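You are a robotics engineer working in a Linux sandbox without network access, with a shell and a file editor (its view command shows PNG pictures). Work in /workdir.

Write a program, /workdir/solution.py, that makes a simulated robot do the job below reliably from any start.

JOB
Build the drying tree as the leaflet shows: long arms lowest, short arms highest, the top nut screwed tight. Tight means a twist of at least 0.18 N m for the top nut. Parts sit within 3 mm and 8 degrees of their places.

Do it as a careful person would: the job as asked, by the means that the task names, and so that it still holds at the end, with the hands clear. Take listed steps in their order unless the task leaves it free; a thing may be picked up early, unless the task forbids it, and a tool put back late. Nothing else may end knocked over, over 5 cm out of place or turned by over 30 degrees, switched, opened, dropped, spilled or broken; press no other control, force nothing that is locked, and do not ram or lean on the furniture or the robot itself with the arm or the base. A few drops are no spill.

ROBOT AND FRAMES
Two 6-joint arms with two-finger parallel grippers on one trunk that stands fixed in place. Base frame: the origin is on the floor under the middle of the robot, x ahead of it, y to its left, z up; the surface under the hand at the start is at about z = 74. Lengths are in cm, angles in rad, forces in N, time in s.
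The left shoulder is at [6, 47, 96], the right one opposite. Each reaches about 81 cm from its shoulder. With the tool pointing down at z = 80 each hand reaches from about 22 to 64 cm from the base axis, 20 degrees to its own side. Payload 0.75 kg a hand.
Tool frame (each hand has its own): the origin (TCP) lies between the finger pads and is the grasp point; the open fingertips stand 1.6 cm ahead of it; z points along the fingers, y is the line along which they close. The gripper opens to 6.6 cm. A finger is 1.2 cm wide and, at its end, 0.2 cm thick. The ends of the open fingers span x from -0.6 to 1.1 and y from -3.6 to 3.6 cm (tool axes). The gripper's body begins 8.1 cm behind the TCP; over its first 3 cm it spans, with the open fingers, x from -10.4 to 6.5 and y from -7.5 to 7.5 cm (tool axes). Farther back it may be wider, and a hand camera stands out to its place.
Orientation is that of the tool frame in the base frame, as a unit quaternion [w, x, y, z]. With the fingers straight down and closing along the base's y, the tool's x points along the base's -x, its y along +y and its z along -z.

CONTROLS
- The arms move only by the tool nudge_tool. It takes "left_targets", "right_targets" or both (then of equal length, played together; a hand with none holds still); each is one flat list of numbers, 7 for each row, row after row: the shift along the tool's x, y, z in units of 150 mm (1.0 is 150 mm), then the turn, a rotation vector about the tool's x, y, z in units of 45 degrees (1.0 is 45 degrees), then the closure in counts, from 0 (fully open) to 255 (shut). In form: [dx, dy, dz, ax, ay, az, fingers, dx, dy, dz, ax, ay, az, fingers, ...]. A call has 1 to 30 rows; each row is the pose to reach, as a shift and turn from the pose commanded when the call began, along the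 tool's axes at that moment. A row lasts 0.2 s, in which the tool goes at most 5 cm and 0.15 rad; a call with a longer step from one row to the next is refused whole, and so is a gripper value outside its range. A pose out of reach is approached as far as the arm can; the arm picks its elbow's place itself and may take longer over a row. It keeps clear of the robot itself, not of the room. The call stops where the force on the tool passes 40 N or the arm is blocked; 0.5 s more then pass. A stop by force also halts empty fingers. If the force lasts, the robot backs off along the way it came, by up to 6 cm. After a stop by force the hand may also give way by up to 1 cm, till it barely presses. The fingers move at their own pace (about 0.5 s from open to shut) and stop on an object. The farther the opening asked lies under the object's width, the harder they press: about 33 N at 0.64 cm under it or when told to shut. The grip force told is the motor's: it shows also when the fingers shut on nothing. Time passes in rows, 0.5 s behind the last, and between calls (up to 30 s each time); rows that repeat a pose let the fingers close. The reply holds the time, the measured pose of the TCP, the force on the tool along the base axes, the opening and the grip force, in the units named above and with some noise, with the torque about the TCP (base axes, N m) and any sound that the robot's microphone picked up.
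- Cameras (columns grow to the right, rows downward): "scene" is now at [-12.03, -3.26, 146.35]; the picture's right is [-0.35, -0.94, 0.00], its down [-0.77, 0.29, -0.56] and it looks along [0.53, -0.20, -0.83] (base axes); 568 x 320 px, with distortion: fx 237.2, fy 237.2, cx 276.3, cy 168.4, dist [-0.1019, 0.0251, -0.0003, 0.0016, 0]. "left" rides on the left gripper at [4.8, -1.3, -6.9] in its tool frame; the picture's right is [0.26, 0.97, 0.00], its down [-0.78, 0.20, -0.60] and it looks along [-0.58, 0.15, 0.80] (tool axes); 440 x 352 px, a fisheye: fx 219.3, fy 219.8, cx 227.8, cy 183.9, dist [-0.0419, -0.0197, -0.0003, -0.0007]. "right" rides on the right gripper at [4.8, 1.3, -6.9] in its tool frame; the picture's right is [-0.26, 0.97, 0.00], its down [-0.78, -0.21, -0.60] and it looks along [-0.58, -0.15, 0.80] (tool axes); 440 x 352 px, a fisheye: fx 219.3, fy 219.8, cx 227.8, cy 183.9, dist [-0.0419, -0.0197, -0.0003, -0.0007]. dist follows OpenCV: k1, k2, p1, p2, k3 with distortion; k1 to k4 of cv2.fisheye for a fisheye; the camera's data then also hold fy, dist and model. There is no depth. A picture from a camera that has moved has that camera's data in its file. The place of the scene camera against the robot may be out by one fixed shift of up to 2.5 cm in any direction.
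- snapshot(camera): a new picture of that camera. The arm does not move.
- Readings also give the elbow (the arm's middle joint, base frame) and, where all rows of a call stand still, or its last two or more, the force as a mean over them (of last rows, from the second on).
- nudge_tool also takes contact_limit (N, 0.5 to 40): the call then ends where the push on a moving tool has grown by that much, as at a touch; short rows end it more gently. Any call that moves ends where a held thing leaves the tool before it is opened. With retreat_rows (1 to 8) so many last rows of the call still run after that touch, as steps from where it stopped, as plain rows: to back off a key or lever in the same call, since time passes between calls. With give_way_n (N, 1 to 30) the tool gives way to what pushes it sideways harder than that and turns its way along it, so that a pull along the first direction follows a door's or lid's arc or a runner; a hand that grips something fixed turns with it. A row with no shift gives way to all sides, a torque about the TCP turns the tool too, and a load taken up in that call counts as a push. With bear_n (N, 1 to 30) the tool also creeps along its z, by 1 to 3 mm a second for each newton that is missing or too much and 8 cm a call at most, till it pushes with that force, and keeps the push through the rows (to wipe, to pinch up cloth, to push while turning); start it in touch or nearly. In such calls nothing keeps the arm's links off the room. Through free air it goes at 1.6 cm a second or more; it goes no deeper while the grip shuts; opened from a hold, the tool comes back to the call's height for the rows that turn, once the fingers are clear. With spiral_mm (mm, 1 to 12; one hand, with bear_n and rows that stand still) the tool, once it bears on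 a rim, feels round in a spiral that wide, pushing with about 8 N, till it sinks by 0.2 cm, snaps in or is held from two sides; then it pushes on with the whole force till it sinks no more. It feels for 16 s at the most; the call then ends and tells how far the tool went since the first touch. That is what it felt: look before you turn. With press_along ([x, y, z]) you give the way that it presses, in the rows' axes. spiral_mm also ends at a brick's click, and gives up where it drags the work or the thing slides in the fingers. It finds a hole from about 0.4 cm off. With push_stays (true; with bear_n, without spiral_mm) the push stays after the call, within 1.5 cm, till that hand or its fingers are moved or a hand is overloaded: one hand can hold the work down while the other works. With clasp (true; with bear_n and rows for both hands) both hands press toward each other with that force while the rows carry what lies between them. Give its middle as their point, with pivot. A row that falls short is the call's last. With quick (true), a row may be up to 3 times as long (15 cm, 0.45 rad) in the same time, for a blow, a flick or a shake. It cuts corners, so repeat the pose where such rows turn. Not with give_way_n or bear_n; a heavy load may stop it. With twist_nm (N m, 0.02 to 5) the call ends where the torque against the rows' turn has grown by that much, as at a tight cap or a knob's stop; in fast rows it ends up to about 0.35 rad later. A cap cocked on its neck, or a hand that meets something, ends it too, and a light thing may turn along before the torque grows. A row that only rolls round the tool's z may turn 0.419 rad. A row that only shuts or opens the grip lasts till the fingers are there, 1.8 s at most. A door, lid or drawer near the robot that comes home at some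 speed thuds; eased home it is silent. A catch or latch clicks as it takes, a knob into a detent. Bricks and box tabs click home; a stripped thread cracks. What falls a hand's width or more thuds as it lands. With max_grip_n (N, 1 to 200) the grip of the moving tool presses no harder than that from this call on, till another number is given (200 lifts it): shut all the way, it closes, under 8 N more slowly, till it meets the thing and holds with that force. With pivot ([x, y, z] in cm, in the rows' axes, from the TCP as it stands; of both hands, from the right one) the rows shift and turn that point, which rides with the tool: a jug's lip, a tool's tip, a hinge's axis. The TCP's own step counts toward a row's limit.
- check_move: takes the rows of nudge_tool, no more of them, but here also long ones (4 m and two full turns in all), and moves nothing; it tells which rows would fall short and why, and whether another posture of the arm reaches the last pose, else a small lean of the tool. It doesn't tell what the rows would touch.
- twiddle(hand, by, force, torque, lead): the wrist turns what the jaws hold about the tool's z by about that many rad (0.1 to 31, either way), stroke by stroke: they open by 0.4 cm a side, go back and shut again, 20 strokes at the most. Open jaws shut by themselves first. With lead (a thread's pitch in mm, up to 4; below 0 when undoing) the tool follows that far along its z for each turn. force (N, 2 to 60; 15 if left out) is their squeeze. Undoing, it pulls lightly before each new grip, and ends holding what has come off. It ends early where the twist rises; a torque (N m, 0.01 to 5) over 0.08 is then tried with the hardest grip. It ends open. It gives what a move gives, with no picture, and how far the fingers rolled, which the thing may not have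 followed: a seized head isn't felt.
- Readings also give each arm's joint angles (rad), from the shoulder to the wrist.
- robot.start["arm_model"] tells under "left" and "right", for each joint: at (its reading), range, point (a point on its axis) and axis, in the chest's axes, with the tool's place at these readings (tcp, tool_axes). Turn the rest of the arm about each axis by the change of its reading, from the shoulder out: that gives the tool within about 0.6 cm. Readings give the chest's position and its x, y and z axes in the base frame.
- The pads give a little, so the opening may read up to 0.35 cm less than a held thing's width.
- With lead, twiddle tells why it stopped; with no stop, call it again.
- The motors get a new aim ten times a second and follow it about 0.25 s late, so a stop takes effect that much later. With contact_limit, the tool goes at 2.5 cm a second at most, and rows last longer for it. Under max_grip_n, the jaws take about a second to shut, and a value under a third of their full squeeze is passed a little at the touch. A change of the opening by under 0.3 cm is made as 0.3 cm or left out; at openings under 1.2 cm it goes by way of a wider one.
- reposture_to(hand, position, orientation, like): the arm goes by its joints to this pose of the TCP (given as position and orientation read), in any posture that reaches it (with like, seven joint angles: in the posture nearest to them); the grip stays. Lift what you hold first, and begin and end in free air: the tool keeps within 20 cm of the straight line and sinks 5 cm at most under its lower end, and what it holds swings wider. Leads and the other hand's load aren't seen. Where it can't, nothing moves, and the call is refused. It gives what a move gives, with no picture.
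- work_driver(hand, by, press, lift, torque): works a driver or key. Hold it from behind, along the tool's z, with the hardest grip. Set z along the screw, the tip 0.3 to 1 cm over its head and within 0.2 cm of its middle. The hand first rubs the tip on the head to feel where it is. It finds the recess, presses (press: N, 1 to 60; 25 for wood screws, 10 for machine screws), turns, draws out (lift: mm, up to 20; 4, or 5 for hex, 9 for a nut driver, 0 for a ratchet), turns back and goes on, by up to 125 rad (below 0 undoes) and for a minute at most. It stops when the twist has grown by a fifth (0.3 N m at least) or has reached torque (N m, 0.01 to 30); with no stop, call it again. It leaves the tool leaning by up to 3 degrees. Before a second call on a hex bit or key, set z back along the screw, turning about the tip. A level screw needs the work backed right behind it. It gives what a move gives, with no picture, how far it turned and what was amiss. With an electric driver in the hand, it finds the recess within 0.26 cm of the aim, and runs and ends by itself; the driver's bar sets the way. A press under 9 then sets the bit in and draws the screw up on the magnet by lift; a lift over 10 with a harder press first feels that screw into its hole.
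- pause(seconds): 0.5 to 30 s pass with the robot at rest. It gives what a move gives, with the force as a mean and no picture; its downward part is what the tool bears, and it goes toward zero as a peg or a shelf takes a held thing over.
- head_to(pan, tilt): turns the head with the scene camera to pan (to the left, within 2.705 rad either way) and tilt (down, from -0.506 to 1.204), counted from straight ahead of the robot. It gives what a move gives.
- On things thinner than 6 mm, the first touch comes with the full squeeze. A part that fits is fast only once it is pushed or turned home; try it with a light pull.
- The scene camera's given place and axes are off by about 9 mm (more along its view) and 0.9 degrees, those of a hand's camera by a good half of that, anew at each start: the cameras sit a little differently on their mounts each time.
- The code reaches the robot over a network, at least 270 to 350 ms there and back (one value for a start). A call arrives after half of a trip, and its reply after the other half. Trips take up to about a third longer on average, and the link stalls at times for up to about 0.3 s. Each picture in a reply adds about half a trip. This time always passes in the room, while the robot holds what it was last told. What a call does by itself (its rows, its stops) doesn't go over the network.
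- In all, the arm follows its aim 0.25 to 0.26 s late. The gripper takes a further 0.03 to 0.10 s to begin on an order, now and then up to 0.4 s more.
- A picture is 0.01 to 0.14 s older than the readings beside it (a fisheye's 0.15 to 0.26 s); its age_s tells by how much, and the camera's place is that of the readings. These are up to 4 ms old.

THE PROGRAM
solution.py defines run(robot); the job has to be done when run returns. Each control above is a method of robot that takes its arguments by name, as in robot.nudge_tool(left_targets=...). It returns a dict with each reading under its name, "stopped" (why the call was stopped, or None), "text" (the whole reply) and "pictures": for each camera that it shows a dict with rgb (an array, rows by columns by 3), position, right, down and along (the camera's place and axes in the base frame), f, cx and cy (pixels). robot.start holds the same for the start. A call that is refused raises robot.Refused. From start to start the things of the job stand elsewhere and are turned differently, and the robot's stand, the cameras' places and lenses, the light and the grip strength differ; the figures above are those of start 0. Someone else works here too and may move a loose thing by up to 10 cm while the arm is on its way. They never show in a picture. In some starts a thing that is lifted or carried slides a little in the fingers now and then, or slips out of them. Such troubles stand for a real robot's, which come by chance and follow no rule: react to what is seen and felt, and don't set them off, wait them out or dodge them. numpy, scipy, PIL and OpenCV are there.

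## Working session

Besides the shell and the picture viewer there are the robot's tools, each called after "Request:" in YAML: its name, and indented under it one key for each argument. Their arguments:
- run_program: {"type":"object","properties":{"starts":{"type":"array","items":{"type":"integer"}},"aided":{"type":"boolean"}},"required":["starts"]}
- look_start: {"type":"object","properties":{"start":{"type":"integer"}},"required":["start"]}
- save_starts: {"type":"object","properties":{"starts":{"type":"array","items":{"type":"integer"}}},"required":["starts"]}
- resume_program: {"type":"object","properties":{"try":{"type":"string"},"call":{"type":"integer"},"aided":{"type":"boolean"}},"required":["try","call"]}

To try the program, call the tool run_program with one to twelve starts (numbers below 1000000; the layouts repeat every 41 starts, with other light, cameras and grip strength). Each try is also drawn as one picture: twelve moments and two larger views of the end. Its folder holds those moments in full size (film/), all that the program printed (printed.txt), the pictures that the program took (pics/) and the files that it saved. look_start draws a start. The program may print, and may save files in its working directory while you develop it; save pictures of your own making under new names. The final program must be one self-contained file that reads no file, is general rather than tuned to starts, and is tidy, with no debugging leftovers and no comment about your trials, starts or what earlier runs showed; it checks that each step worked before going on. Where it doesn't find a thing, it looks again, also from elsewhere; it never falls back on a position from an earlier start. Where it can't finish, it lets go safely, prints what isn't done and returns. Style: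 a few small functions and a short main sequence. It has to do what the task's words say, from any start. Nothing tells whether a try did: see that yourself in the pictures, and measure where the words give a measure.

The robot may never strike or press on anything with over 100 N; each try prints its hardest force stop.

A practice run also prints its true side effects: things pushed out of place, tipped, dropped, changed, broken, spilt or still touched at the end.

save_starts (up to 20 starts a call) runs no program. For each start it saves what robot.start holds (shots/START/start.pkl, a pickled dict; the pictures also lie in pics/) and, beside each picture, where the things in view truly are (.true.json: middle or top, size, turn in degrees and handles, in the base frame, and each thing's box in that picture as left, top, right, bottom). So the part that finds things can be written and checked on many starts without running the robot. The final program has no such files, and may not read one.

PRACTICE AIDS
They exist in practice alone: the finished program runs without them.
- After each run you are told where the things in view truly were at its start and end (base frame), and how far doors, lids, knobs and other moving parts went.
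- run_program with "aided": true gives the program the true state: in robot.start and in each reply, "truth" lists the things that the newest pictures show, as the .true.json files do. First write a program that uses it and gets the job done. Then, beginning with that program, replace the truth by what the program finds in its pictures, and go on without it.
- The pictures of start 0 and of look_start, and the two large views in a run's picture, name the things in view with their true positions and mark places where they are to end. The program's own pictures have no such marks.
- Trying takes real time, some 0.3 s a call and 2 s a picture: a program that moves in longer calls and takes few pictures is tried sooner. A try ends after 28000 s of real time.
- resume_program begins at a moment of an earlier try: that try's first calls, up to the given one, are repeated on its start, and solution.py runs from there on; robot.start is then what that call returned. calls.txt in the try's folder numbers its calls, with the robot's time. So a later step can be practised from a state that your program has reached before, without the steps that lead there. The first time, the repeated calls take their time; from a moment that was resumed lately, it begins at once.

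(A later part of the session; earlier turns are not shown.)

```bash
cd /workdir && cat /tmp/bash_jobs.1000/b9edab525308/stdout; for s in 19 20 22 23 24 25; do echo == $s; grep -E "(take|put) (post|nut|top post)|hub.*up|TROUBLE" tmp/dry/036_start${s}d | sed -E 's/\|[0-9]+s\|[0-9]+c\] +/] /' | cut -c1-100 | head -22; done
```

```text
036_start23 {}
  dropped {}
036_start19d: [382|835s|54c] FAILED takes 12 hand 0/0 put 2 trouble 7 clear 0 left 1 site [ 33.08 -11.06  -0.25]
[382|835s|46c] TROUBLE NoWay: no hand can get at the post  <build add_part fetch lift>
[382|835s|47c] TROUBLE NoWay: no hand can get at the post  <build add_part fetch lift>
036_start20d: [211|435s|45c] FAILED takes 7 hand 0/0 put 2 trouble 8 clear 0 left 1 site [31.12 -7.87  0.61]
[40|73s|16c] TROUBLE NoWay: there is no room to put the long arm down  <build place_foot clear_away set_down best_spot>
[204|431s|36c] TROUBLE NoWay: there is no room to put the post down  <build add_part fetch set_down best_spot>
036_start22d: [117|257s|36c] FAILED takes 4 hand 0/0 put 1 trouble 7 clear 0 left 1 site [31.12  7.87  0.96]
[110|253s|28c] TROUBLE NoWay: there is no room to put the post down  <build add_part fetch set_down best_spot>
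[111|254s|29c] TROUBLE NoWay: there is no room to put the post down  <build recover set_down best_spot>
036_start23d: [94|202s|25c] FAILED takes 3 hand 0/0 put 0 trouble 7 clear 0 left 1 site [31.12 -7.87  0.61]
[87|198s|12c] TROUBLE NoWay: there is no room to put the post down  <build add_part fetch set_down best_spot>
[88|199s|14c] TROUBLE NoWay: there is no room to put the post down  <build recover set_down best_spot>
036_start24d: [24|47s|50c] FAILED takes 1 hand 0/0 put 1 trouble 7 clear 0 left 0 site [31.12 -7.87 -0.18]
[24|47s|14c] TROUBLE Trouble: no room can be made for the foot  <build place_foot>
[24|47s|19c] TROUBLE Trouble: no room can be made for the foot  <build place_foot>
036_start25d: [1417|2781s|556c] FAILED takes 52 hand 1/1 put 42 trouble 7 clear 0 left 2 site [31.12 -7.87  1.39]
[494|1066s|107c] TROUBLE Trouble: the post cannot be taken so that it can be fitted  <build add_part fetch>
[639|1350s|172c] TROUBLE Trouble: the post cannot be taken so that it can be fitted  <build add_part fetch>
== 19
[162] take post@44,-51,75(up 0.0) right tilt 5 w1.2 - at [0.  0.  9.5]
[186] put post@51,-13,75(up 0.0)
[186] take post@51,-13,75(up 0.0) right tilt 45 w1.2 fit at [ 0.  -0.   9.5]
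[382] TROUBLE NoWay: no hand can get at the post  <build add_part fetch lift>
[382] TROUBLE NoWay: no hand can get at the post  <build add_part fetch lift>
[382] TROUBLE NoWay: no hand can get at the post  <build add_part fetch lift>
[382] TROUBLE NoWay: no hand can get at the post  <build add_part fetch lift>
[382] TROUBLE NoWay: no hand can get at the post  <build add_part fetch lift>
[382] TROUBLE NoWay: no hand can get at the post  <build add_part fetch lift>
[382] TROUBLE NoWay: no hand can get at the post  <build add_part fetch lift>
== 20
[40] TROUBLE NoWay: there is no room to put the long arm down  <build place_foot clear_away set_down
[187] take post@45,-25,75(up -0.0) right tilt 7 w2.6 - at [0. 0. 2.]
[204] TROUBLE NoWay: there is no room to put the post down  <build add_part fetch set_down best_spot
[205] TROUBLE NoWay: there is no room to put the post down  <build recover set_down best_spot>
[206] TROUBLE NoWay: there is no room to put the post down  <build recover set_down best_spot>
[207] TROUBLE NoWay: there is no room to put the post down  <build recover set_down best_spot>
[208] TROUBLE NoWay: there is no room to put the post down  <build recover set_down best_spot>
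[209] TROUBLE NoWay: there is no room to put the post down  <build recover set_down best_spot>
[210] TROUBLE NoWay: there is no room to put the post down  <build recover set_down best_spot>
== 22
[32] take nut@67,-41,75(up 0.2) right tilt 21 w3.3 - at [0.  0.  2.6]
[56] put nut@36,-7,76(up 0.3)
[94] take post@52,-2,75(up -0.0) right tilt 13 w2.6 - at [ 0. -0.  2.]
[110] TROUBLE NoWay: there is no room to put the post down  <build add_part fetch set_down best_spot
[111] TROUBLE NoWay: there is no room to put the post down  <build recover set_down best_spot>
[112] TROUBLE NoWay: there is no room to put the post down  <build recover set_down best_spot>
[113] TROUBLE NoWay: there is no room to put the post down  <build recover set_down best_spot>
[114] TROUBLE NoWay: there is no room to put the post down  <build recover set_down best_spot>
[115] TROUBLE NoWay: there is no room to put the post down  <build recover set_down best_spot>
[116] TROUBLE NoWay: there is no room to put the post down  <build recover set_down best_spot>
== 23
[71] take post@56,-33,75(up -0.0) right tilt 25 w2.6 - at [0. 0. 2.]
[87] TROUBLE NoWay: there is no room to put the post down  <build add_part fetch set_down best_spot>
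[88] TROUBLE NoWay: there is no room to put the post down  <build recover set_down best_spot>
[89] TROUBLE NoWay: there is no room to put the post down  <build recover set_down best_spot>
[90] TROUBLE NoWay: there is no room to put the post down  <build recover set_down best_spot>
[91] TROUBLE NoWay: there is no room to put the post down  <build recover set_down best_spot>
[92] TROUBLE NoWay: there is no room to put the post down  <build recover set_down best_spot>
[93] TROUBLE NoWay: there is no room to put the post down  <build recover set_down best_spot>
== 24
[24] TROUBLE Trouble: no room can be made for the foot  <build place_foot>
[24] TROUBLE Trouble: no room can be made for the foot  <build place_foot>
[24] TROUBLE Trouble: no room can be made for the foot  <build place_foot>
[24] TROUBLE Trouble: no room can be made for the foot  <build place_foot>
[24] TROUBLE Trouble: no room can be made for the foot  <build place_foot>
[24] TROUBLE Trouble: no room can be made for the foot  <build place_foot>
[24] TROUBLE Trouble: no room can be made for the foot  <build place_foot>
== 25
[125] take post@55,-33,75(up 0.0) right tilt 12 w2.6 - at [0.  0.  5.5]
[154] put post@53,-8,80
[154] take post@53,-8,80 right tilt 11 w1.2 fit at [-0.   0.   9.5]
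[372] take top post@55,-26,79 right tilt 0 w1.2 fit at [0. 0. 9.]
[397] put top post@56,-28,79
[397] take top post@56,-28,79 right tilt 0 w1.2 fit at [0. 0. 9.]
[419] put top post@57,-30,79
[419] take top post@57,-30,79 right tilt 0 w1.2 fit at [-0.  0.  9.]
[446] put top post@56,-30,79
[446] take top post@56,-30,79 right tilt 0 w1.2 fit at [0. 0. 9.]
[468] put top post@58,-30,79
[468] take top post@58,-30,79 right tilt 0 w2.6 - at [0.  0.  5.5]
[494] put top post@58,-30,79
[494] TROUBLE Trouble: the post cannot be taken so that it can be fitted  <build add_part fetch>
[494] take top post@58,-30,79 right tilt 0 w2.6 - at [0.  0.  5.5]
[523] put top post@57,-29,79
[523] take top post@57,-29,79 right tilt 0 w2.6 - at [0.  0.  5.5]
[553] put top post@58,-29,79
[553] take top post@58,-29,79 right tilt 0 w2.6 - at [ 0.  -0.   5.5]
[583] put top post@59,-29,79
[583] take top post@59,-29,79 right tilt 0 w2.6 - at [0.  0.  5.5]
[612] put top post@60,-28,79
```

```bash
cd /workdir && wc -l src/*.py && ls dev
```

```text
   135 src/p1_geometry.py
   135 src/p2_shapes.py
   250 src/p3_vision.py
   190 src/p4_hand.py
    89 src/p5_calibrate.py
   230 src/p6_find.py
   306 src/p7_scene.py
   106 src/p8a_grips.py
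   341 src/p8b_handling.py
   281 src/p8c_planning.py
   107 src/p9_main.py
  2170 total
base0.py
build.sh
c1.py
c2.py
c3.py
c4.py
c5.py
c6.py
c7.py
c8.py
c9.py
calls.py
cm.py
dall.sh
det.py
dims.py
drop.py
drun.sh
dry.py
dsum.sh
e1.py
e2.py
e3.py
e4.py
e5.py
e6.py
ev.py
fake.py
fall.py
fall2.py
holds.py
hs.py
j1.py
j2.py
j3.py
job.py
lib.py
logbot.py
maps.py
mkdet.py
mont.py
obs.py
posts.py
res.sh
see.py
slips.py
stats.py
sub.py
sviews.py
t0.py
t1.py
t2.py
tr.sh
trace.py
vis0.py
```

```bash
cd /workdir && cat src/p1_geometry.py src/p2_shapes.py
```

```text
"""Builds the drying tree: foot, dish, three storeys (post, hub, four arms) and the top nut.

Lengths are in cm and angles in rad. A pose is a 4x4 matrix in the base frame. Every part is found
by fitting its edges in the hand cameras' pictures; every move is checked against all known parts.
"""
import itertools
from collections import Counter
from contextlib import suppress
from copy import copy
from functools import cache, cached_property, partial

import cv2
import numpy as np
from scipy import ndimage
from scipy.linalg import block_diag
from scipy.optimize import least_squares
from scipy.spatial.distance import cdist

TABLE = 74.0


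class Trouble(Exception):
    """A step did not work."""


class NoWay(Trouble):
    """A move was not begun, as things stand in its way."""


class Lost(Trouble):
    """A part is not where it was thought to be."""

    def __init__(self, part, why):
        super().__init__(f"the {part.kind} {why}")
        self.part = part


class Dropped(Lost):
    """A part has left the jaws."""


# ------------------------------------------------------------------ poses and the arms' geometry

def pose(place=(0, 0, 0), turn=(0, 0, 0)):
    """The pose with this place and this rotation (a vector or a matrix)."""
    T = np.eye(4)
    T[:3, 3] = place
    T[:3, :3] = turn if np.ndim(turn) == 2 else cv2.Rodrigues(np.array(turn, float))[0]
    return T


def spin(axis, angle):
    """A turn about the x (0), y (1) or z (2) axis."""
    T, i, j = np.eye(4), (axis + 1) % 3, (axis + 2) % 3
    T[i, i] = T[j, j] = np.cos(angle)
    T[j, i] = np.sin(angle)
    T[i, j] = -T[j, i]
    return T


def inverse(T):
    return pose(-T[:3, :3].T @ T[:3, 3], T[:3, :3].T)


def carry(T, points):
    return np.asarray(points, float) @ T[:3, :3].T + T[:3, 3]


def screw(T):
    """A pose as six numbers: its place and its rotation vector."""
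    return np.r_[T[:3, 3], cv2.Rodrigues(T[:3, :3].copy())[0].ravel()]


def unscrew(x):
    return pose(x[:3], x[3:6])


def gap(A, B):
    """The shift and the turn, along the base axes, that lead from pose A to pose B."""
    return screw(pose(B[:3, 3] - A[:3, 3], B[:3, :3] @ A[:3, :3].T))


def raised(T, height):
    return pose((0, 0, height)) @ T


def length(v):
    return np.linalg.norm(v, axis=-1)


def unit(v):
    return v / (length(v)[..., None] + 1e-12)


DOWN = spin(1, np.pi)
MIRROR = {"right": np.eye(4), "left": np.diag([1.0, -1, 1, 1])}
SHOULDER, UPPER_ARM, FOREARM, HAND = pose((6, -47, 96)), pose((6, 0, 30)), pose((0, 0, 30)), pose((0, 0, 20))
JOINT_LOW = np.array([-1.6, -1.2, 0.4, -2.8, 0.3, -3.0])
JOINT_HIGH = np.array([2.2, 1.21, 2.95, 2.8, 2.15, 3.0])


def links(side, q):
    """The poses of the elbow, the wrist and the tool at the joint angles q."""
    elbow = SHOULDER @ spin(2, q[0]) @ spin(1, q[1]) @ UPPER_ARM
    wrist = elbow @ spin(1, q[2]) @ FOREARM
    tool = wrist @ spin(2, q[3]) @ spin(1, q[4]) @ spin(2, q[5]) @ HAND
    return [MIRROR[side] @ T @ MIRROR[side] for T in (elbow, wrist, tool)]


def tool_at(side, q):
    return links(side, q)[2]


def joints_for(side, T, straightest=0.0):
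    """The joint angles for a tool pose; where the pose is too far, the arm points at it with the elbow at its straightest."""
    T = MIRROR[side] @ T @ MIRROR[side]
    wrist = T[:3, 3] - HAND[2, 3] * T[:3, 2] - SHOULDER[:3, 3]
    upper, fore, crank = length(UPPER_ARM[:3, 3]), FOREARM[2, 3], np.arctan2(UPPER_ARM[0, 3], UPPER_ARM[2, 3])
    bend = max(np.arccos(np.clip((wrist @ wrist - upper ** 2 - fore ** 2) / (2 * upper * fore), -1, 1)), straightest - crank)
    waist = np.arctan2(wrist[1], wrist[0])
    lean = np.arctan2(length(wrist[:2]), wrist[2]) - np.arctan2(fore * np.sin(bend), upper + fore * np.cos(bend))
    M = (spin(2, waist) @ spin(1, lean + bend)).T @ T
    return np.array([waist, lean - crank, bend + crank, np.arctan2(M[1, 2], M[0, 2]),
                     np.arccos(np.clip(M[2, 2], -1, 1)), np.arctan2(M[2, 1], -M[2, 0])])


def jacobian(side, q, held=np.eye(4)):
    """How a pose that rides with the tool moves with each joint (6 x 6, base axes)."""
    T = tool_at(side, q) @ held
    return np.array([gap(T, tool_at(side, q + step) @ held) for step in np.eye(6) * 1e-4]).T / 1e-4


def looking(place, heading, pitch=0.0, roll=0.0):
    """A downward tool pose whose camera faces the heading; pitch lifts its gaze."""
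    return pose(place) @ spin(2, heading) @ spin(1, -pitch) @ spin(0, roll) @ DOWN


# ------------------------------------------------------------------ the shapes of the parts

def ring(radius, corners=32):
    angles = (np.arange(corners) + 0.5) * 2 * np.pi / corners
    return np.c_[np.cos(angles), np.sin(angles)] * radius / np.cos(np.pi / corners)


def square(long, wide=None, middle=(0, 0)):
    return np.array([[1, 1], [-1, 1], [-1, -1], [1, -1]]) * [long / 2, (wide or long) / 2] + middle


def layer(height, outline):
    return np.c_[outline, np.full(len(outline), height)]


UP = np.array([0.0, 0, 1])
SLABS = np.array([spin(2, k * np.pi / 8)[:3, 0] for k in range(8)] + [UP])


class Shape:
    """Convex solids, each a stack of (height, outline), and the rims of hollows in the first one.

    A solid's bulk is where its slabs cross. Its edges are sampled: place, direction and the two faces.
    The samples of a long edge weigh less, as they err alike. Each solid's edges may be eased with a radius.
    """

    def __init__(self, colour, solids, hollows=(), turns=4, eased=(0, 0, 0)):
        self.colour, self.turns = colour, turns
        solids = [[layer(*level) for level in solid] for solid in solids]
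        spans = [np.vstack(solid) @ SLABS.T for solid in solids]
        self.low, self.high = np.array([s.min(0) for s in spans]), np.array([s.max(0) for s in spans])
        edges = [(*edge, k) for k, solid in enumerate(solids) for edge in self.edges_of(solid)]
        for rim in (layer(*hollow) for hollow in hollows):
            edges += [(a, b, UP, unit(np.cross(UP, b - a)), False, 0) for a, b in zip(rim, np.roll(rim, -1, 0))]
        samples = [(a + (b - a) * (i + 0.5) / n, unit(b - a), 15 / (15 + n), *rest) for a, b, *rest in edges
                   for n in [max(1, round(length(b - a) / 0.25))] for i in range(n)]
        self.points, self.along, self.weight, self.face, self.next_face, self.rounded, self.solid = map(np.array, zip(*samples))
        self.eased = np.array(eased)[self.solid, None]
        self.middle = (self.points.min(0) + self.points.max(0)) / 2
        self.inner = np.array([np.vstack(solid).mean(0) for solid in solids])
        self.skin = self.points[np.unique(np.round(self.points / 0.9), axis=0, return_index=True)[1]]

    @staticmethod
    def edges_of(layers):
        sides = [unit(np.cross(np.roll(a, -1, 0) - a, b - a)) for a, b in zip(layers, layers[1:])]
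        caps = np.tile(UP, (len(layers[0]), 1))
        for corners, below, above in zip(layers, [-caps] + sides, sides + [caps]):
            yield from zip(corners, np.roll(corners, -1, 0), below, above, (below * above).sum(1) > 0.6)
        for a, b, side in zip(layers, layers[1:], sides):
            yield from zip(a, b, np.roll(side, 1, 0), side, itertools.repeat(len(a) > 8))


def column(outline, bottom, top):
    return [(bottom, outline), (top, outline)]


def arm_shape(long):
    """Its origin is where the peg leaves the bar; the bar runs along x."""
    return Shape("wood", [column(square(long, 1.2, (long / 2 - 0.6, 0)), 0, 1.2),
                          [(-1.8, square(0.55))] + column(square(0.9), -1.55, 0),
                          column(square(0.98, 0.94, (long - 1.1, 0)), 1.2, 2.1)], turns=1, eased=(0.09, 0, 0.09))


HOLES = [spin(2, k * np.pi / 2) @ pose((2.06, 0, 2.0)) for k in range(4)]
SHAPES = {
    "foot": Shape("dark", [column(ring(8, 64), 0, 0.9) + [(1.2, ring(7.7, 64))], column(ring(1.3), 1.2, 3.0), column(square(1.2), 3.0, 5.8)]),
    "dish": Shape("green", [[(0, ring(6.6, 64)), (1.4, ring(7.1, 64))]],
                  [(1.4, ring(6.4, 64)), (1.7, ring(1.8)), (1.7, ring(1.35))], turns=0),
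    "post": Shape("pale", [column(ring(1.3), 0, 7.5), column(square(1.2), 7.5, 12.3)], eased=(0, 0.06)),
    "top post": Shape("metal", [column(ring(1.3), 0, 7.5), column(square(1.16), 7.5, 9.55), column(ring(0.4, 16), 9.55, 10.9)]),
    "hub": Shape("green", [column(ring(2.95, 8), 0, 2.0)],
                 [(2.0, square(1.24))] + [(2.0, square(0.93, 0.93, hole[:2, 3])) for hole in HOLES]),
    "nut": Shape("green", [column(ring(1.15), 0, 1.95), column(ring(1.7), 1.95, 3.15) + [(3.7, ring(1.2))]], turns=0),
    "long arm": arm_shape(18.6), "medium arm": arm_shape(15.6), "short arm": arm_shape(12.6),
}
ARMS = ["long arm", "medium arm", "short arm"]
ORDER = ["foot", "dish", "post", "hub", *["long arm"] * 4, "post", "hub", *["medium arm"] * 4,
         "top post", "hub", *["short arm"] * 4, "nut"]


def rests(kind):
    """The ways in which a part may rest on the table."""
    shape, side = SHAPES[kind], np.pi / 2
    if "arm" in kind:
        turns = [spin(0, side), spin(0, -side), spin(1, 1.85 / shape.high[0, 0]), spin(0, np.pi) @ spin(1, 0.9 / shape.high[0, 0])]
    else:
        turns = [spin(1, lean) for lean in {"foot": [0], "dish": [0], "nut": [0, 1.3, np.pi]}.get(kind, [0, side])]
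    return [raised(T, TABLE - carry(T, shape.points)[:, 2].min()) for T in turns]


class Part:
    def __init__(self, kind, T):
        self.kind, self.shape, self.T = kind, SHAPES[kind], T

    @property
    def middle(self):
        return carry(self.T, self.shape.middle)

    @property
    def skin(self):
        return carry(self.T, self.shape.skin)

    @property
    def surfaced(self):
        """Its pose, raised where it seems sunk into the table."""
        return raised(self.T, max(TABLE - self.skin[:, 2].min(), 0))


class Bulk:
    """The space that some parts take up."""

    def __init__(self, parts):
        self.axes, self.low, self.high = np.zeros((0, 9, 3)), np.zeros((0, 9)), np.zeros((0, 9))
        for part in parts:
            axes = SLABS @ part.T[:3, :3].T
            self.axes = np.r_[self.axes, [axes] * len(part.shape.low)]
            self.low = np.r_[self.low, part.shape.low + axes @ part.T[:3, 3]]
            self.high = np.r_[self.high, part.shape.high + axes @ part.T[:3, 3]]

    def across(self, points):
        return (points @ self.axes.reshape(-1, 3).T).reshape(len(points), *self.low.shape)

    def distance(self, points):
        """How far at least each point is from the nearest solid; below zero it is inside."""
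        at = self.across(points)
        return np.maximum(self.low - at, at - self.high).max(2).min(1, initial=99)

    def hides(self, points, eye, margin):
        """Which solid, grown by the margin, stands between which point and the eye."""
        at = self.across(points)
        way = self.across(eye[None]) - at + 1e-9
        first, second = (self.low - margin - at) / way, (self.high + margin - at) / way
        return np.minimum(first, second).max(2).clip(0) < np.maximum(first, second).min(2).clip(None, 1)
```

```bash
cd /workdir && cat src/p7_scene.py src/p8a_grips.py
```

```text
# ------------------------------------------------------------------ keeping clear of things

PLATE_EDGE, PLATE_TOP = 19.0, 83.5  # the plate that carries the arms
SIDE = 90.0  # the hands stay within this to the left and right, clear of the wall and the next table
NOTHING = np.zeros((0, 4))
BLANKET = (TABLE + 13, np.zeros(SPOTS.shape[:2]))  # covers parts whose place is not known
HIGH = TABLE + 18  # the tool passes over every loose part at this height
BASES = np.array(beads([6], (-47, 47), (86, 93), 10.5))


class Scene:
    """The hands and all that is known of the table: the parts, and other things as (top, distance map)."""

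    def __init__(self, robot):
        self.robot = robot
        self.hands = [Hand(robot, "left"), Hand(robot, "right")]
        self.hands[0].fellow, self.hands[1].fellow = self.hands[::-1]
        self.parts, self.tree, self.tight = [], [], False
        self.planned = []  # the finished tree; while the foot is not at its site, also the way there
        self.tries = Counter()
        self.things = [(TABLE + 30, (66 - SPOTS[..., 0]).clip(0))]
        self.chance = np.random.default_rng(0)

    @property
    def loose(self):
        """The parts that lie about."""
        return [part for part in self.parts if part not in self.tree + [hand.held for hand in self.hands]]

    @property
    def free(self):
        """The map of the spots that are neither in a thing nor next to a tall one."""
        return np.all([distance > 0.05 * (top - TABLE) for top, distance in self.things], axis=0)

    @property
    def holder(self):
        return next((hand for hand in self.hands if hand.held), None)

    def nearest_hand(self, part):
        return min(self.hands, key=lambda hand: length(hand.shoulder - part.middle))

    def imagined(self, parts=(), without=(), things=()):
        """The scene as it would be with some more parts and things, and without some parts."""
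        scene = copy(self)
        scene.parts, scene.things = [part for part in self.parts if part not in without] + [*parts], self.things + [*things]
        return scene

    def look(self, hand):
        """A picture from a hand's camera; what the hand holds is masked out, but shows in the picture's `inside`."""
        view = View(self.robot.snapshot(camera=hand.side)["pictures"][hand.side], hand, hand.fellow.balls())
        if hand.held:
            view, inside = view.without([hand.held]), view.riding()
            view.inside = inside
        return view


class Space:
    """Where one arm may go while the other stands still, or is as given; at first as the hand is now."""

    def __init__(self, scene, hand, ignore=(), other=None):
        self.scene, self.hand = scene, hand
        self.bulk = Bulk([part for part in scene.parts if part is not hand.held and part not in ignore])
        self.other = hand.fellow.balls() if other is None else other
        self.width, self.load = hand.width, carry(hand.hold, hand.held.shape.skin) if hand.held else NOTHING[:, :3]

    def fitted(self, width, load=NOTHING[:, :3]):
        """The same space for a hand with its jaws at some width and some points between them."""
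        space = copy(self)
        space.width, space.load = min(width, OPEN), load
        return space

    def gaps(self, balls, table=True):
        points, cell = balls[:, :3], cell_of(balls)
        x, y, z = points.T
        gaps = [z - TABLE * table, SIDE - abs(y), np.maximum(x - PLATE_EDGE, z - PLATE_TOP), self.bulk.distance(points)]
        gaps += [np.hypot(distance[cell], (z - top).clip(0)) for top, distance in self.scene.things]
        if len(self.other):
            gaps.append((cdist(points, self.other[:, :3]) - self.other[:, 3]).min(1))
        return np.minimum.reduce(gaps) - balls[:, 3]

    def clearance(self, q):
        """How near the arm, or its load, comes to anything; far below zero if the posture is out of reach."""
        if self.hand.room(q) < -0.03:
            return -9.0
        balls = self.hand.balls(q, self.width)
        load = layer(0.1, carry(tool_at(self.hand.side, q), self.load))
        outer, own = np.r_[balls[:-14], load], np.r_[balls[-9:], BASES]
        itself = (cdist(outer[:, :3], own[:, :3]) - own[:, 3] - outer[:, 3:]).min()
        return min(self.gaps(np.r_[balls[:-3], load]).min(), itself)

    def advance(self, start, end, margin):
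        """How far the straight way from one posture to another keeps the margin, as a share of it."""
        far, safe, done = abs(end - start) @ [70, 70, 50, 28, 38, 20] + 1e-9, 0.0, 0.0
        while safe < far:
            spare = self.clearance(start + (end - start) * done / far) - margin
            if spare < 0:
                break
            safe, done = done, min(done + max(1.5 * spare, 0.8), far)
        return safe / far

    def route(self, goal, margin):
        """Postures that lead to the goal, a long way high up; the margin is given up only where there is no other way."""
        long = length(gap(self.hand.tool, tool_at(self.hand.side, goal))[:2]) > 13
        first, last = (self.way_out(q, margin, long) for q in (self.hand.read.clip(JOINT_LOW, JOINT_HIGH) + self.hand.offset, goal))
        if self.clearance(first[-1]) < 0.1:
            first = self.least_bad_way_out(first[-1])
        for share in (1, 0.7, 0.4):
            its_margin = min(share * margin, *(self.clearance(end[-1]) - 0.05 for end in (first, last)))
            if its_margin > 0 and (middle := self.search(first[-1], last[-1], its_margin)):
                return first[1:] + self.shortened(middle, its_margin) + last[-2::-1]
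        raise NoWay(f"no free way for the {self.hand.side} hand")

    def way_out(self, q, margin, climb):
        """From a posture that is low or near something, a straight move to one that is not."""
        tight, T = self.clearance(q), tool_at(self.hand.side, q)
        ways = (UP, unit(UP - T[:3, 2]), -T[:3, 2], *np.eye(3)[:2], *-np.eye(3)[:2])
        steps = [way * (HIGH - T[2, 3]) / way[2] for way in ways if climb and way[2] > 0.5 and T[2, 3] < HIGH - 2]
        for step in steps + [far * way for far in (2, 4, 7) for way in ways if tight < margin + 0.6 * climb]:
            end = joints_for(self.hand.side, pose(step) @ T)
            if self.clearance(end) > margin * (1 + 0.3 * climb) and self.advance(q, end, min(tight, 1) - 0.15) == 1:
                return [q, end]
        return [q]

    def least_bad_way_out(self, q):
        """From a posture that seems to touch something, the straight move that frees it best."""
        T = tool_at(self.hand.side, q)
        ends = [self.hand.toward(pose(far * unit(UP - lean * T[:3, 2] + aside)) @ T)
                for far in (4, 8) for lean in (0, 3) for aside in (0, *np.eye(3)[:2], *-np.eye(3)[:2])]
        ends += [end + self.scene.chance.normal(0, (0.03, 0.06, 0.06, 0.1, 0.1, 0.2)) for end in ends * 4]
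        return [q, max(map(self.hand.reachable, ends),
                       key=lambda end: sum(min(self.clearance(between), 0.5) for between in np.linspace(q, end, 9)))]

    def search(self, start, goal, margin):
        """A free way between two postures: straight, over things, or by two trees of random steps that grow together."""
        def grow(tree, aim):
            path = min(tree, key=lambda path: length(path[-1] - aim))
            share = self.advance(path[-1], aim, margin)
            if share == 1 or share * length(aim - path[-1]) > 0.08:
                tree.append(path + [aim if share == 1 else path[-1] + 0.8 * share * (aim - path[-1])])
                return tree[-1][-1]

        for lift in np.outer((0, 0.1, 0.2, 0.35, 0.5), np.eye(6)[1]):
            path = [start, start - lift, goal - lift, goal]
            if all(self.advance(a, b, margin) == 1 for a, b in zip(path, path[1:])):
                return path
        chance, side, trees, new = self.scene.chance, self.hand.side, [[[start]], [[goal]]], goal
        for turn in range(500):
            tree = trees[turn % 2]
            if new is not None and grow(tree, new) is new:
                return trees[0][-1] + trees[1][-1][-2::-1]
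            place = chance.uniform((20, -65, 90), (55, 10, 125)) * MIRROR[side].diagonal()[:3]
            aims = (joints_for(side, looking(place, chance.uniform(-3, 3), *chance.normal(0, 0.6, 2))),
                    tree[chance.integers(len(tree))][-1] + chance.normal(0, (0.3, 0.3, 0.3, 0.6, 0.5, 0.8)))
            new = grow(tree, aims[chance.integers(2)])

    def shortened(self, path, margin):
        for skip in range(len(path) - 1, 1, -1):
            for k in range(len(path) - skip):
                if self.advance(path[k], path[k + skip], margin) == 1:
                    return self.shortened(path[:k + 1] + path[k + skip:], margin)
        return path[1:]


def travel(scene, hand, goal, margin=2.0):
    for posture in Space(scene, hand).route(goal, margin):
        hand.follow([posture])


def park(scene, hand):
    """Takes a hand out to its own side."""
    mirror = MIRROR[hand.side]
    for height in (100, 108):
        q = joints_for(hand.side, mirror @ looking((32, -60, height), -0.4) @ mirror)
        if abs(q - hand.q).max() < 0.1:
            return
        if Space(scene, hand).clearance(q) > 2:
            return travel(scene, hand, q)


# ------------------------------------------------------------------ choosing where to look from

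GAZE = spin(1, 0.3)  # turns the tool so that the picture's free middle points along z


def insight(view, T, spots, bulk):
    """What a picture from the camera pose T tells of each spot: a 3 x 3 information matrix."""
    sight = spots - T[:3, 3]
    seen = pick_out(view.clear, view.project(spots, T)) * ~bulk.hides(spots, T[:3, 3], 0).any(1)
    way = unit(sight)
    return (seen * np.minimum(1, (22 / length(sight)) ** 2))[:, None, None] * (np.eye(3) - way[:, None] * way[..., None])


def facing(scene, hand, spots, distances, rises=(0.7, 1.5)):
    """Random tool poses from which the camera looks at one of the spots."""
    chance = scene.chance
    for _ in range(6000):
        gaze = looking(spots[chance.integers(len(spots))], chance.uniform(-np.pi, np.pi), np.pi / 2 - chance.uniform(*rises))
        yield gaze @ pose((0, 0, -chance.uniform(*distances))) @ spin(2, chance.normal(0, 0.5)) @ GAZE @ pose(-hand.mount[:3, 3])


def viewpoints(scene, hand, spots, count, poses, known, margin, apart):
    """Those postures for some tool poses from which the camera adds most to what known pictures tell of the spots."""
    space, choices = Space(scene, hand), []
    blank = known[0] if hand.held and known else hand.blank
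    for T in poses:
        q = joints_for(hand.side, T)
        eye = T @ hand.mount
        if hand.room(q) > 0.08 and eye[0, 3] > PLATE_EDGE and space.clearance(q) > margin:
            sight = insight(blank, eye, spots, space.bulk)
            way = unit(spots - eye[:3, 3])
            along = np.einsum("sk,bk->sb", way, space.other[:, :3] - eye[:3, 3]).clip(0, length(spots - eye[:3, 3])[:, None])
            blocked = (length(eye[:3, 3] + along[..., None] * way[:, None] - space.other[:, :3]) < space.other[:, 3] + 0.5).any(1)
            choices.append((q, sight * ~blocked[:, None, None], eye[:3, 3]))
            if len(choices) >= 120 + 30 * count:
                break
    told, chosen = sum((insight(view, view.T, spots, space.bulk) for view in known), 0.15 * np.eye(3)), []
    while choices and len(chosen) < count:
        q, sight, eye = max(choices, key=lambda choice: np.log(np.linalg.det(told + choice[1])).mean())
        told, chosen = told + sight, chosen + [q]
        choices = [choice for choice in choices if length(choice[2] - eye) > apart]
    return chosen


def look_over(scene, hand, spots, count, poses=None, known=(), margin=3.0, apart=10.0):
    """Pictures of some spots from several sides."""
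    poses = poses or facing(scene, hand, spots, (24, 32))
    postures, views = viewpoints(scene, hand, spots, count, poses, known, margin, apart), []
    while postures:
        with suppress(NoWay):
            travel(scene, hand, postures.pop(np.argmin([abs(q - hand.q).max() for q in postures])), 0.7 * margin)
            views.append(scene.look(hand))
    return views


def look_round(scene, spots, count, known=()):
    """Pictures of some spots on the table, from high up; each hand takes its own side and the middle."""
    views = []
    for hand in scene.hands:
        hand.jaws(OPEN)
        park(scene, hand)
    for hand in scene.hands:
        own = spots[carry(MIRROR[hand.side], spots)[:, 1] < 20]
        if len(own) > 0.2 * len(spots):
            views += look_over(scene.imagined(things=[BLANKET]), hand, own, count, known=[*known, *views])
            park(scene, hand)
    return views


# ------------------------------------------------------------------ keeping track of the parts

WHOLE_TABLE = layer(TABLE + 1.5, np.mgrid[22:76:4, -74:75:4].reshape(2, -1).T)


def survey(scene):
    """Calibrates the hands and finds all parts and obstacles; what is unclear is looked at again."""
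    hands, parts, views = scene.hands, scene.parts, look_round(scene, WHOLE_TABLE, 13)
    for hand in hands:
        own = [view for view in views if view.hand is hand]
        hand.white, hand.vivid = palette(own)
        hand.mount = true_mount(own)
    rough_offsets(hands, views)
    find_parts(views, parts, groups=("foot", "dish", "hub"))
    calibrate(hands, parts, views, 0.5)
    for _ in range(3):
        parts[:] = [part for part in parts if "arm" not in part.kind]
        spots = unexplained(views, parts)
        views += look_round(scene, np.r_[spots[spots[:, 0] < 68], WHOLE_TABLE[::3]], 6, views)
        calibrate(hands, parts, views, 0.2)
        scene.things = obstacles(views, parts)
        find_parts(views, parts, scene.free)
        if not missing(parts):
            break
    calibrate(hands, parts, views, 0.2)
    scene.things = obstacles(views, parts)


def find_tree(scene, views):
    """Corrects the pose of the tree, which may have been pushed."""
    tree, about = scene.tree, scene.tree[0].T[:3, 3]
    guesses = [nudged(np.eye(4), about, np.r_[found.T[:2, 3] - about[:2], 0, turn * UP])
               for found in round_parts(upright([tree[:2][-1].kind], views, scene.loose, scene.free), views, scene.loose)[:1]
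               for turn in np.arange(-4, 4) * np.pi / 16]
    best = refit(tree, best_views(about, views, 5), tied(tree, about, leeway((1, 1, 0.2), (0.01, 0.01, 0.2))), scene.parts,
                 guesses=guesses, view_leeway=VIEW_LEEWAY)
    for part, found in zip(tree, best.parts if best.share > 0.4 else ()):
        part.T = found.T


def look_again(scene, place=None):
    """Looks round a place, then over the whole table: forgets the loose parts that have gone and finds the missing ones."""
    near = [] if place is None else [(WHOLE_TABLE[length(WHOLE_TABLE[:, :2] - place[:2]) < 15], 5)]
    for spots, count in [*near, (WHOLE_TABLE, 13)]:
        views = look_round(scene, spots, count) if len(spots) else []
        shown = [part for part in scene.loose if views and cdist(spots, [part.middle]).min() < 10]
        if shown:
            calibrate(scene.hands, shown, views, 0.02, scene.tree)
        if scene.tree and len(best_views(scene.tree[0].middle, views, 3)) == 3:
            find_tree(scene, views)
        for part in shown:
            good, seen, _ = support(part, best_views(part.middle, views, 6), scene.parts)
            if good < 0.4 * seen - 10:
                scene.parts.remove(part)
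        find_parts(views, scene.parts, scene.free, stances=(upright, toppled))
        if views and not missing(scene.parts):
            break


# ------------------------------------------------------------------ ways to hold a part

SPARE = 1.6  # how much wider than a part the jaws open to take it

# For each round part: height of the pads, width there, directions, and whether it is fitted by this seat.
SEATS = {"foot": [(2.2, 2.6, 16, True)], "dish": [(1.3, 3.6, 16, True)], "hub": [(1.15, 5.9, 8, True)],
         "post": [(9.5, 1.2, 4, True), (2.0, 2.6, 16, False), (5.5, 2.6, 16, False)],
         "top post": [(8.95, 1.2, 4, True), (2.0, 2.6, 16, False), (5.5, 2.6, 16, False)],
         "nut": [(2.55, 3.3, 16, False), (0.9, 2.3, 16, False)]}


class Grip:
    """A part's pose in the tool's frame, its width there, and whether it can be fitted when held so."""

    def __init__(self, hold, width, fits):
        self.hold, self.width, self.fits = hold, width, fits


def seats(kind):
    """Where the pads may lie: a frame along whose y they close, the width, the tool's tilts, and if it is for fitting."""
    slight, every = np.arange(-4, 5) * 0.2, np.arange(-15, 17) * np.pi / 16
    if "arm" in kind:
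        long = SHAPES[kind].high[0, 0]
        yield pose((0.5, 0, 0.85)), 1.2, slight, True
        for along, roll, flip in itertools.product((3, 5.5, long - 6.5, long - 3.2), range(4), (0, np.pi)):
            yield pose((along, 0, 0.6)) @ spin(0, roll * np.pi / 2) @ pose((0, 0, 0.25), (0, 0, flip)), 1.2, slight, False
    for height, width, count, fits in SEATS.get(kind, ()):
        for frame in (pose((0, 0, height), (0, 0, 2 * np.pi * k / count)) for k in range(count)):
            yield frame, width, every, fits
            if kind == "hub":  # by its near end, for a longer reach
                yield frame @ pose((-0.9, 0, 0.1)), width, [-0.8, -0.95], False
            if kind == "nut" and width > 3:  # to be screwed on, it must be held from straight above
                yield frame, width, [0], True


@cache
def grips(kind):
    found = []
    for frame, width, tilts, fits in seats(kind):
        gripper = gripper_balls(width)
        gripper = np.r_[gripper, gripper * [1, -1, 1, 1]][np.tile(gripper[:, 2] < 0, 2)]
        for tilt in tilts:
            hold = inverse(frame @ DOWN @ spin(1, tilt) @ pose(-PAD))
            if (Bulk([Part(kind, hold)]).distance(gripper[:, :3]) - gripper[:, 3]).min() > -0.15:
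                found.append(Grip(hold, width, fits and abs(tilt) < 0.81))
    return found


def backed(T, far):
    """A tool pose drawn back along its fingers."""
    return T @ pose((0, 0, -far))


def strain(space, poses, margins, room=0.0):
    """How awkward it is to be at some tool poses in turn: leaning, near a joint's limit or near things."""
    total = 0.0
    for T, margin in zip(poses, margins):
        q = joints_for(space.hand.side, T)
        if space.hand.room(q) < room or (spare := space.clearance(q) - margin) < 0:
            return np.inf
        total += 2 * max(0.25 - space.hand.room(q), 0) + 0.15 * max(1 - spare, 0)
    return total + 2 * (1 + poses[0][2, 2])


def pickings(scene, part):
    """The ways to pick a part up, easiest first: (strain, hand, grip)."""
    ways, lying = [], part.surfaced
    for hand in scene.hands:
        space = Space(scene, hand, [part], NOTHING)
        for grip in grips(part.kind):
            T = lying @ inverse(grip.hold)
            if T[2, 2] < -0.5:
                poses = T, backed(T, 4.5), raised(T, 3)
                ways.append((strain(space.fitted(grip.width + SPARE), poses, (0.03, 0.7, 0.3)), hand, grip))
    return sorted((way for way in ways if way[0] < np.inf), key=lambda way: way[0])


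def placing(space, grip, hold, goals, mouth, slack):
    """The strain of fitting a part that is held so, and the index of the goal at which it is least."""
    tools, margins = [goal @ inverse(hold) for goal in goals], np.array([0.05, 0.3, 0.8]) - slack
    return min((strain(space.fitted(grip.width + 1), (T, backed(T, 3), raised(T, mouth + 1.5)), margins, 0.08 - slack / 7), k)
               for k, T in enumerate(tools))


def room_between(hand, hold, width, taken):
    """How far a hand's gripper is from the other's, when that takes the same part with a grip."""
    own = gripper_balls(width + 1) @ MIRROR[hand.side]
    its = gripper_balls(min(taken.width + SPARE, OPEN)) @ MIRROR[hand.side] * [1, -1, 1, 1]
    return (cdist(carry(inverse(hold), own[:, :3]), carry(inverse(taken.hold), its[:, :3])) - own[:, 3:] - its[:, 3]).min()


def meetings(scene, giver, wanted):
    """Handovers to some grips of the other hand, over the table's middle: (strain, the giver's posture, grip). Low ones are easier."""
    taker, part, chance = giver.fellow, giver.held, scene.chance
    giving, leaving, taking = Space(scene, giver, other=NOTHING), Space(scene, giver), Space(scene, taker, [part])
    for _ in range(20000):
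        place, grip = chance.uniform((30, -32, 82), (58, 32, 124)), wanted[chance.integers(len(wanted))]
        T = looking(place, chance.uniform(-np.pi, np.pi), *chance.normal(0, 0.55, 2)) @ pose(-carry(grip.hold, part.shape.middle))
        G = T @ grip.hold @ inverse(giver.hold)
        if taker.room(its := joints_for(taker.side, T)) > 0.12 and giver.room(q := joints_for(giver.side, G)) > 0.12 and giving.clearance(q) > 3:
            taking.other, leaving.other = giver.balls(q), taker.balls(its, grip.width)
            total = strain(taking.fitted(grip.width + SPARE), (T, backed(T, 4.5)), (0.6, 1.0))
            if total < np.inf and leaving.fitted(giver.width + SPARE).clearance(joints_for(giver.side, backed(G, 4))) > 1:
                yield total + 0.04 * place[2] - 0.03 * min(giving.clearance(q), 8), q, grip
```

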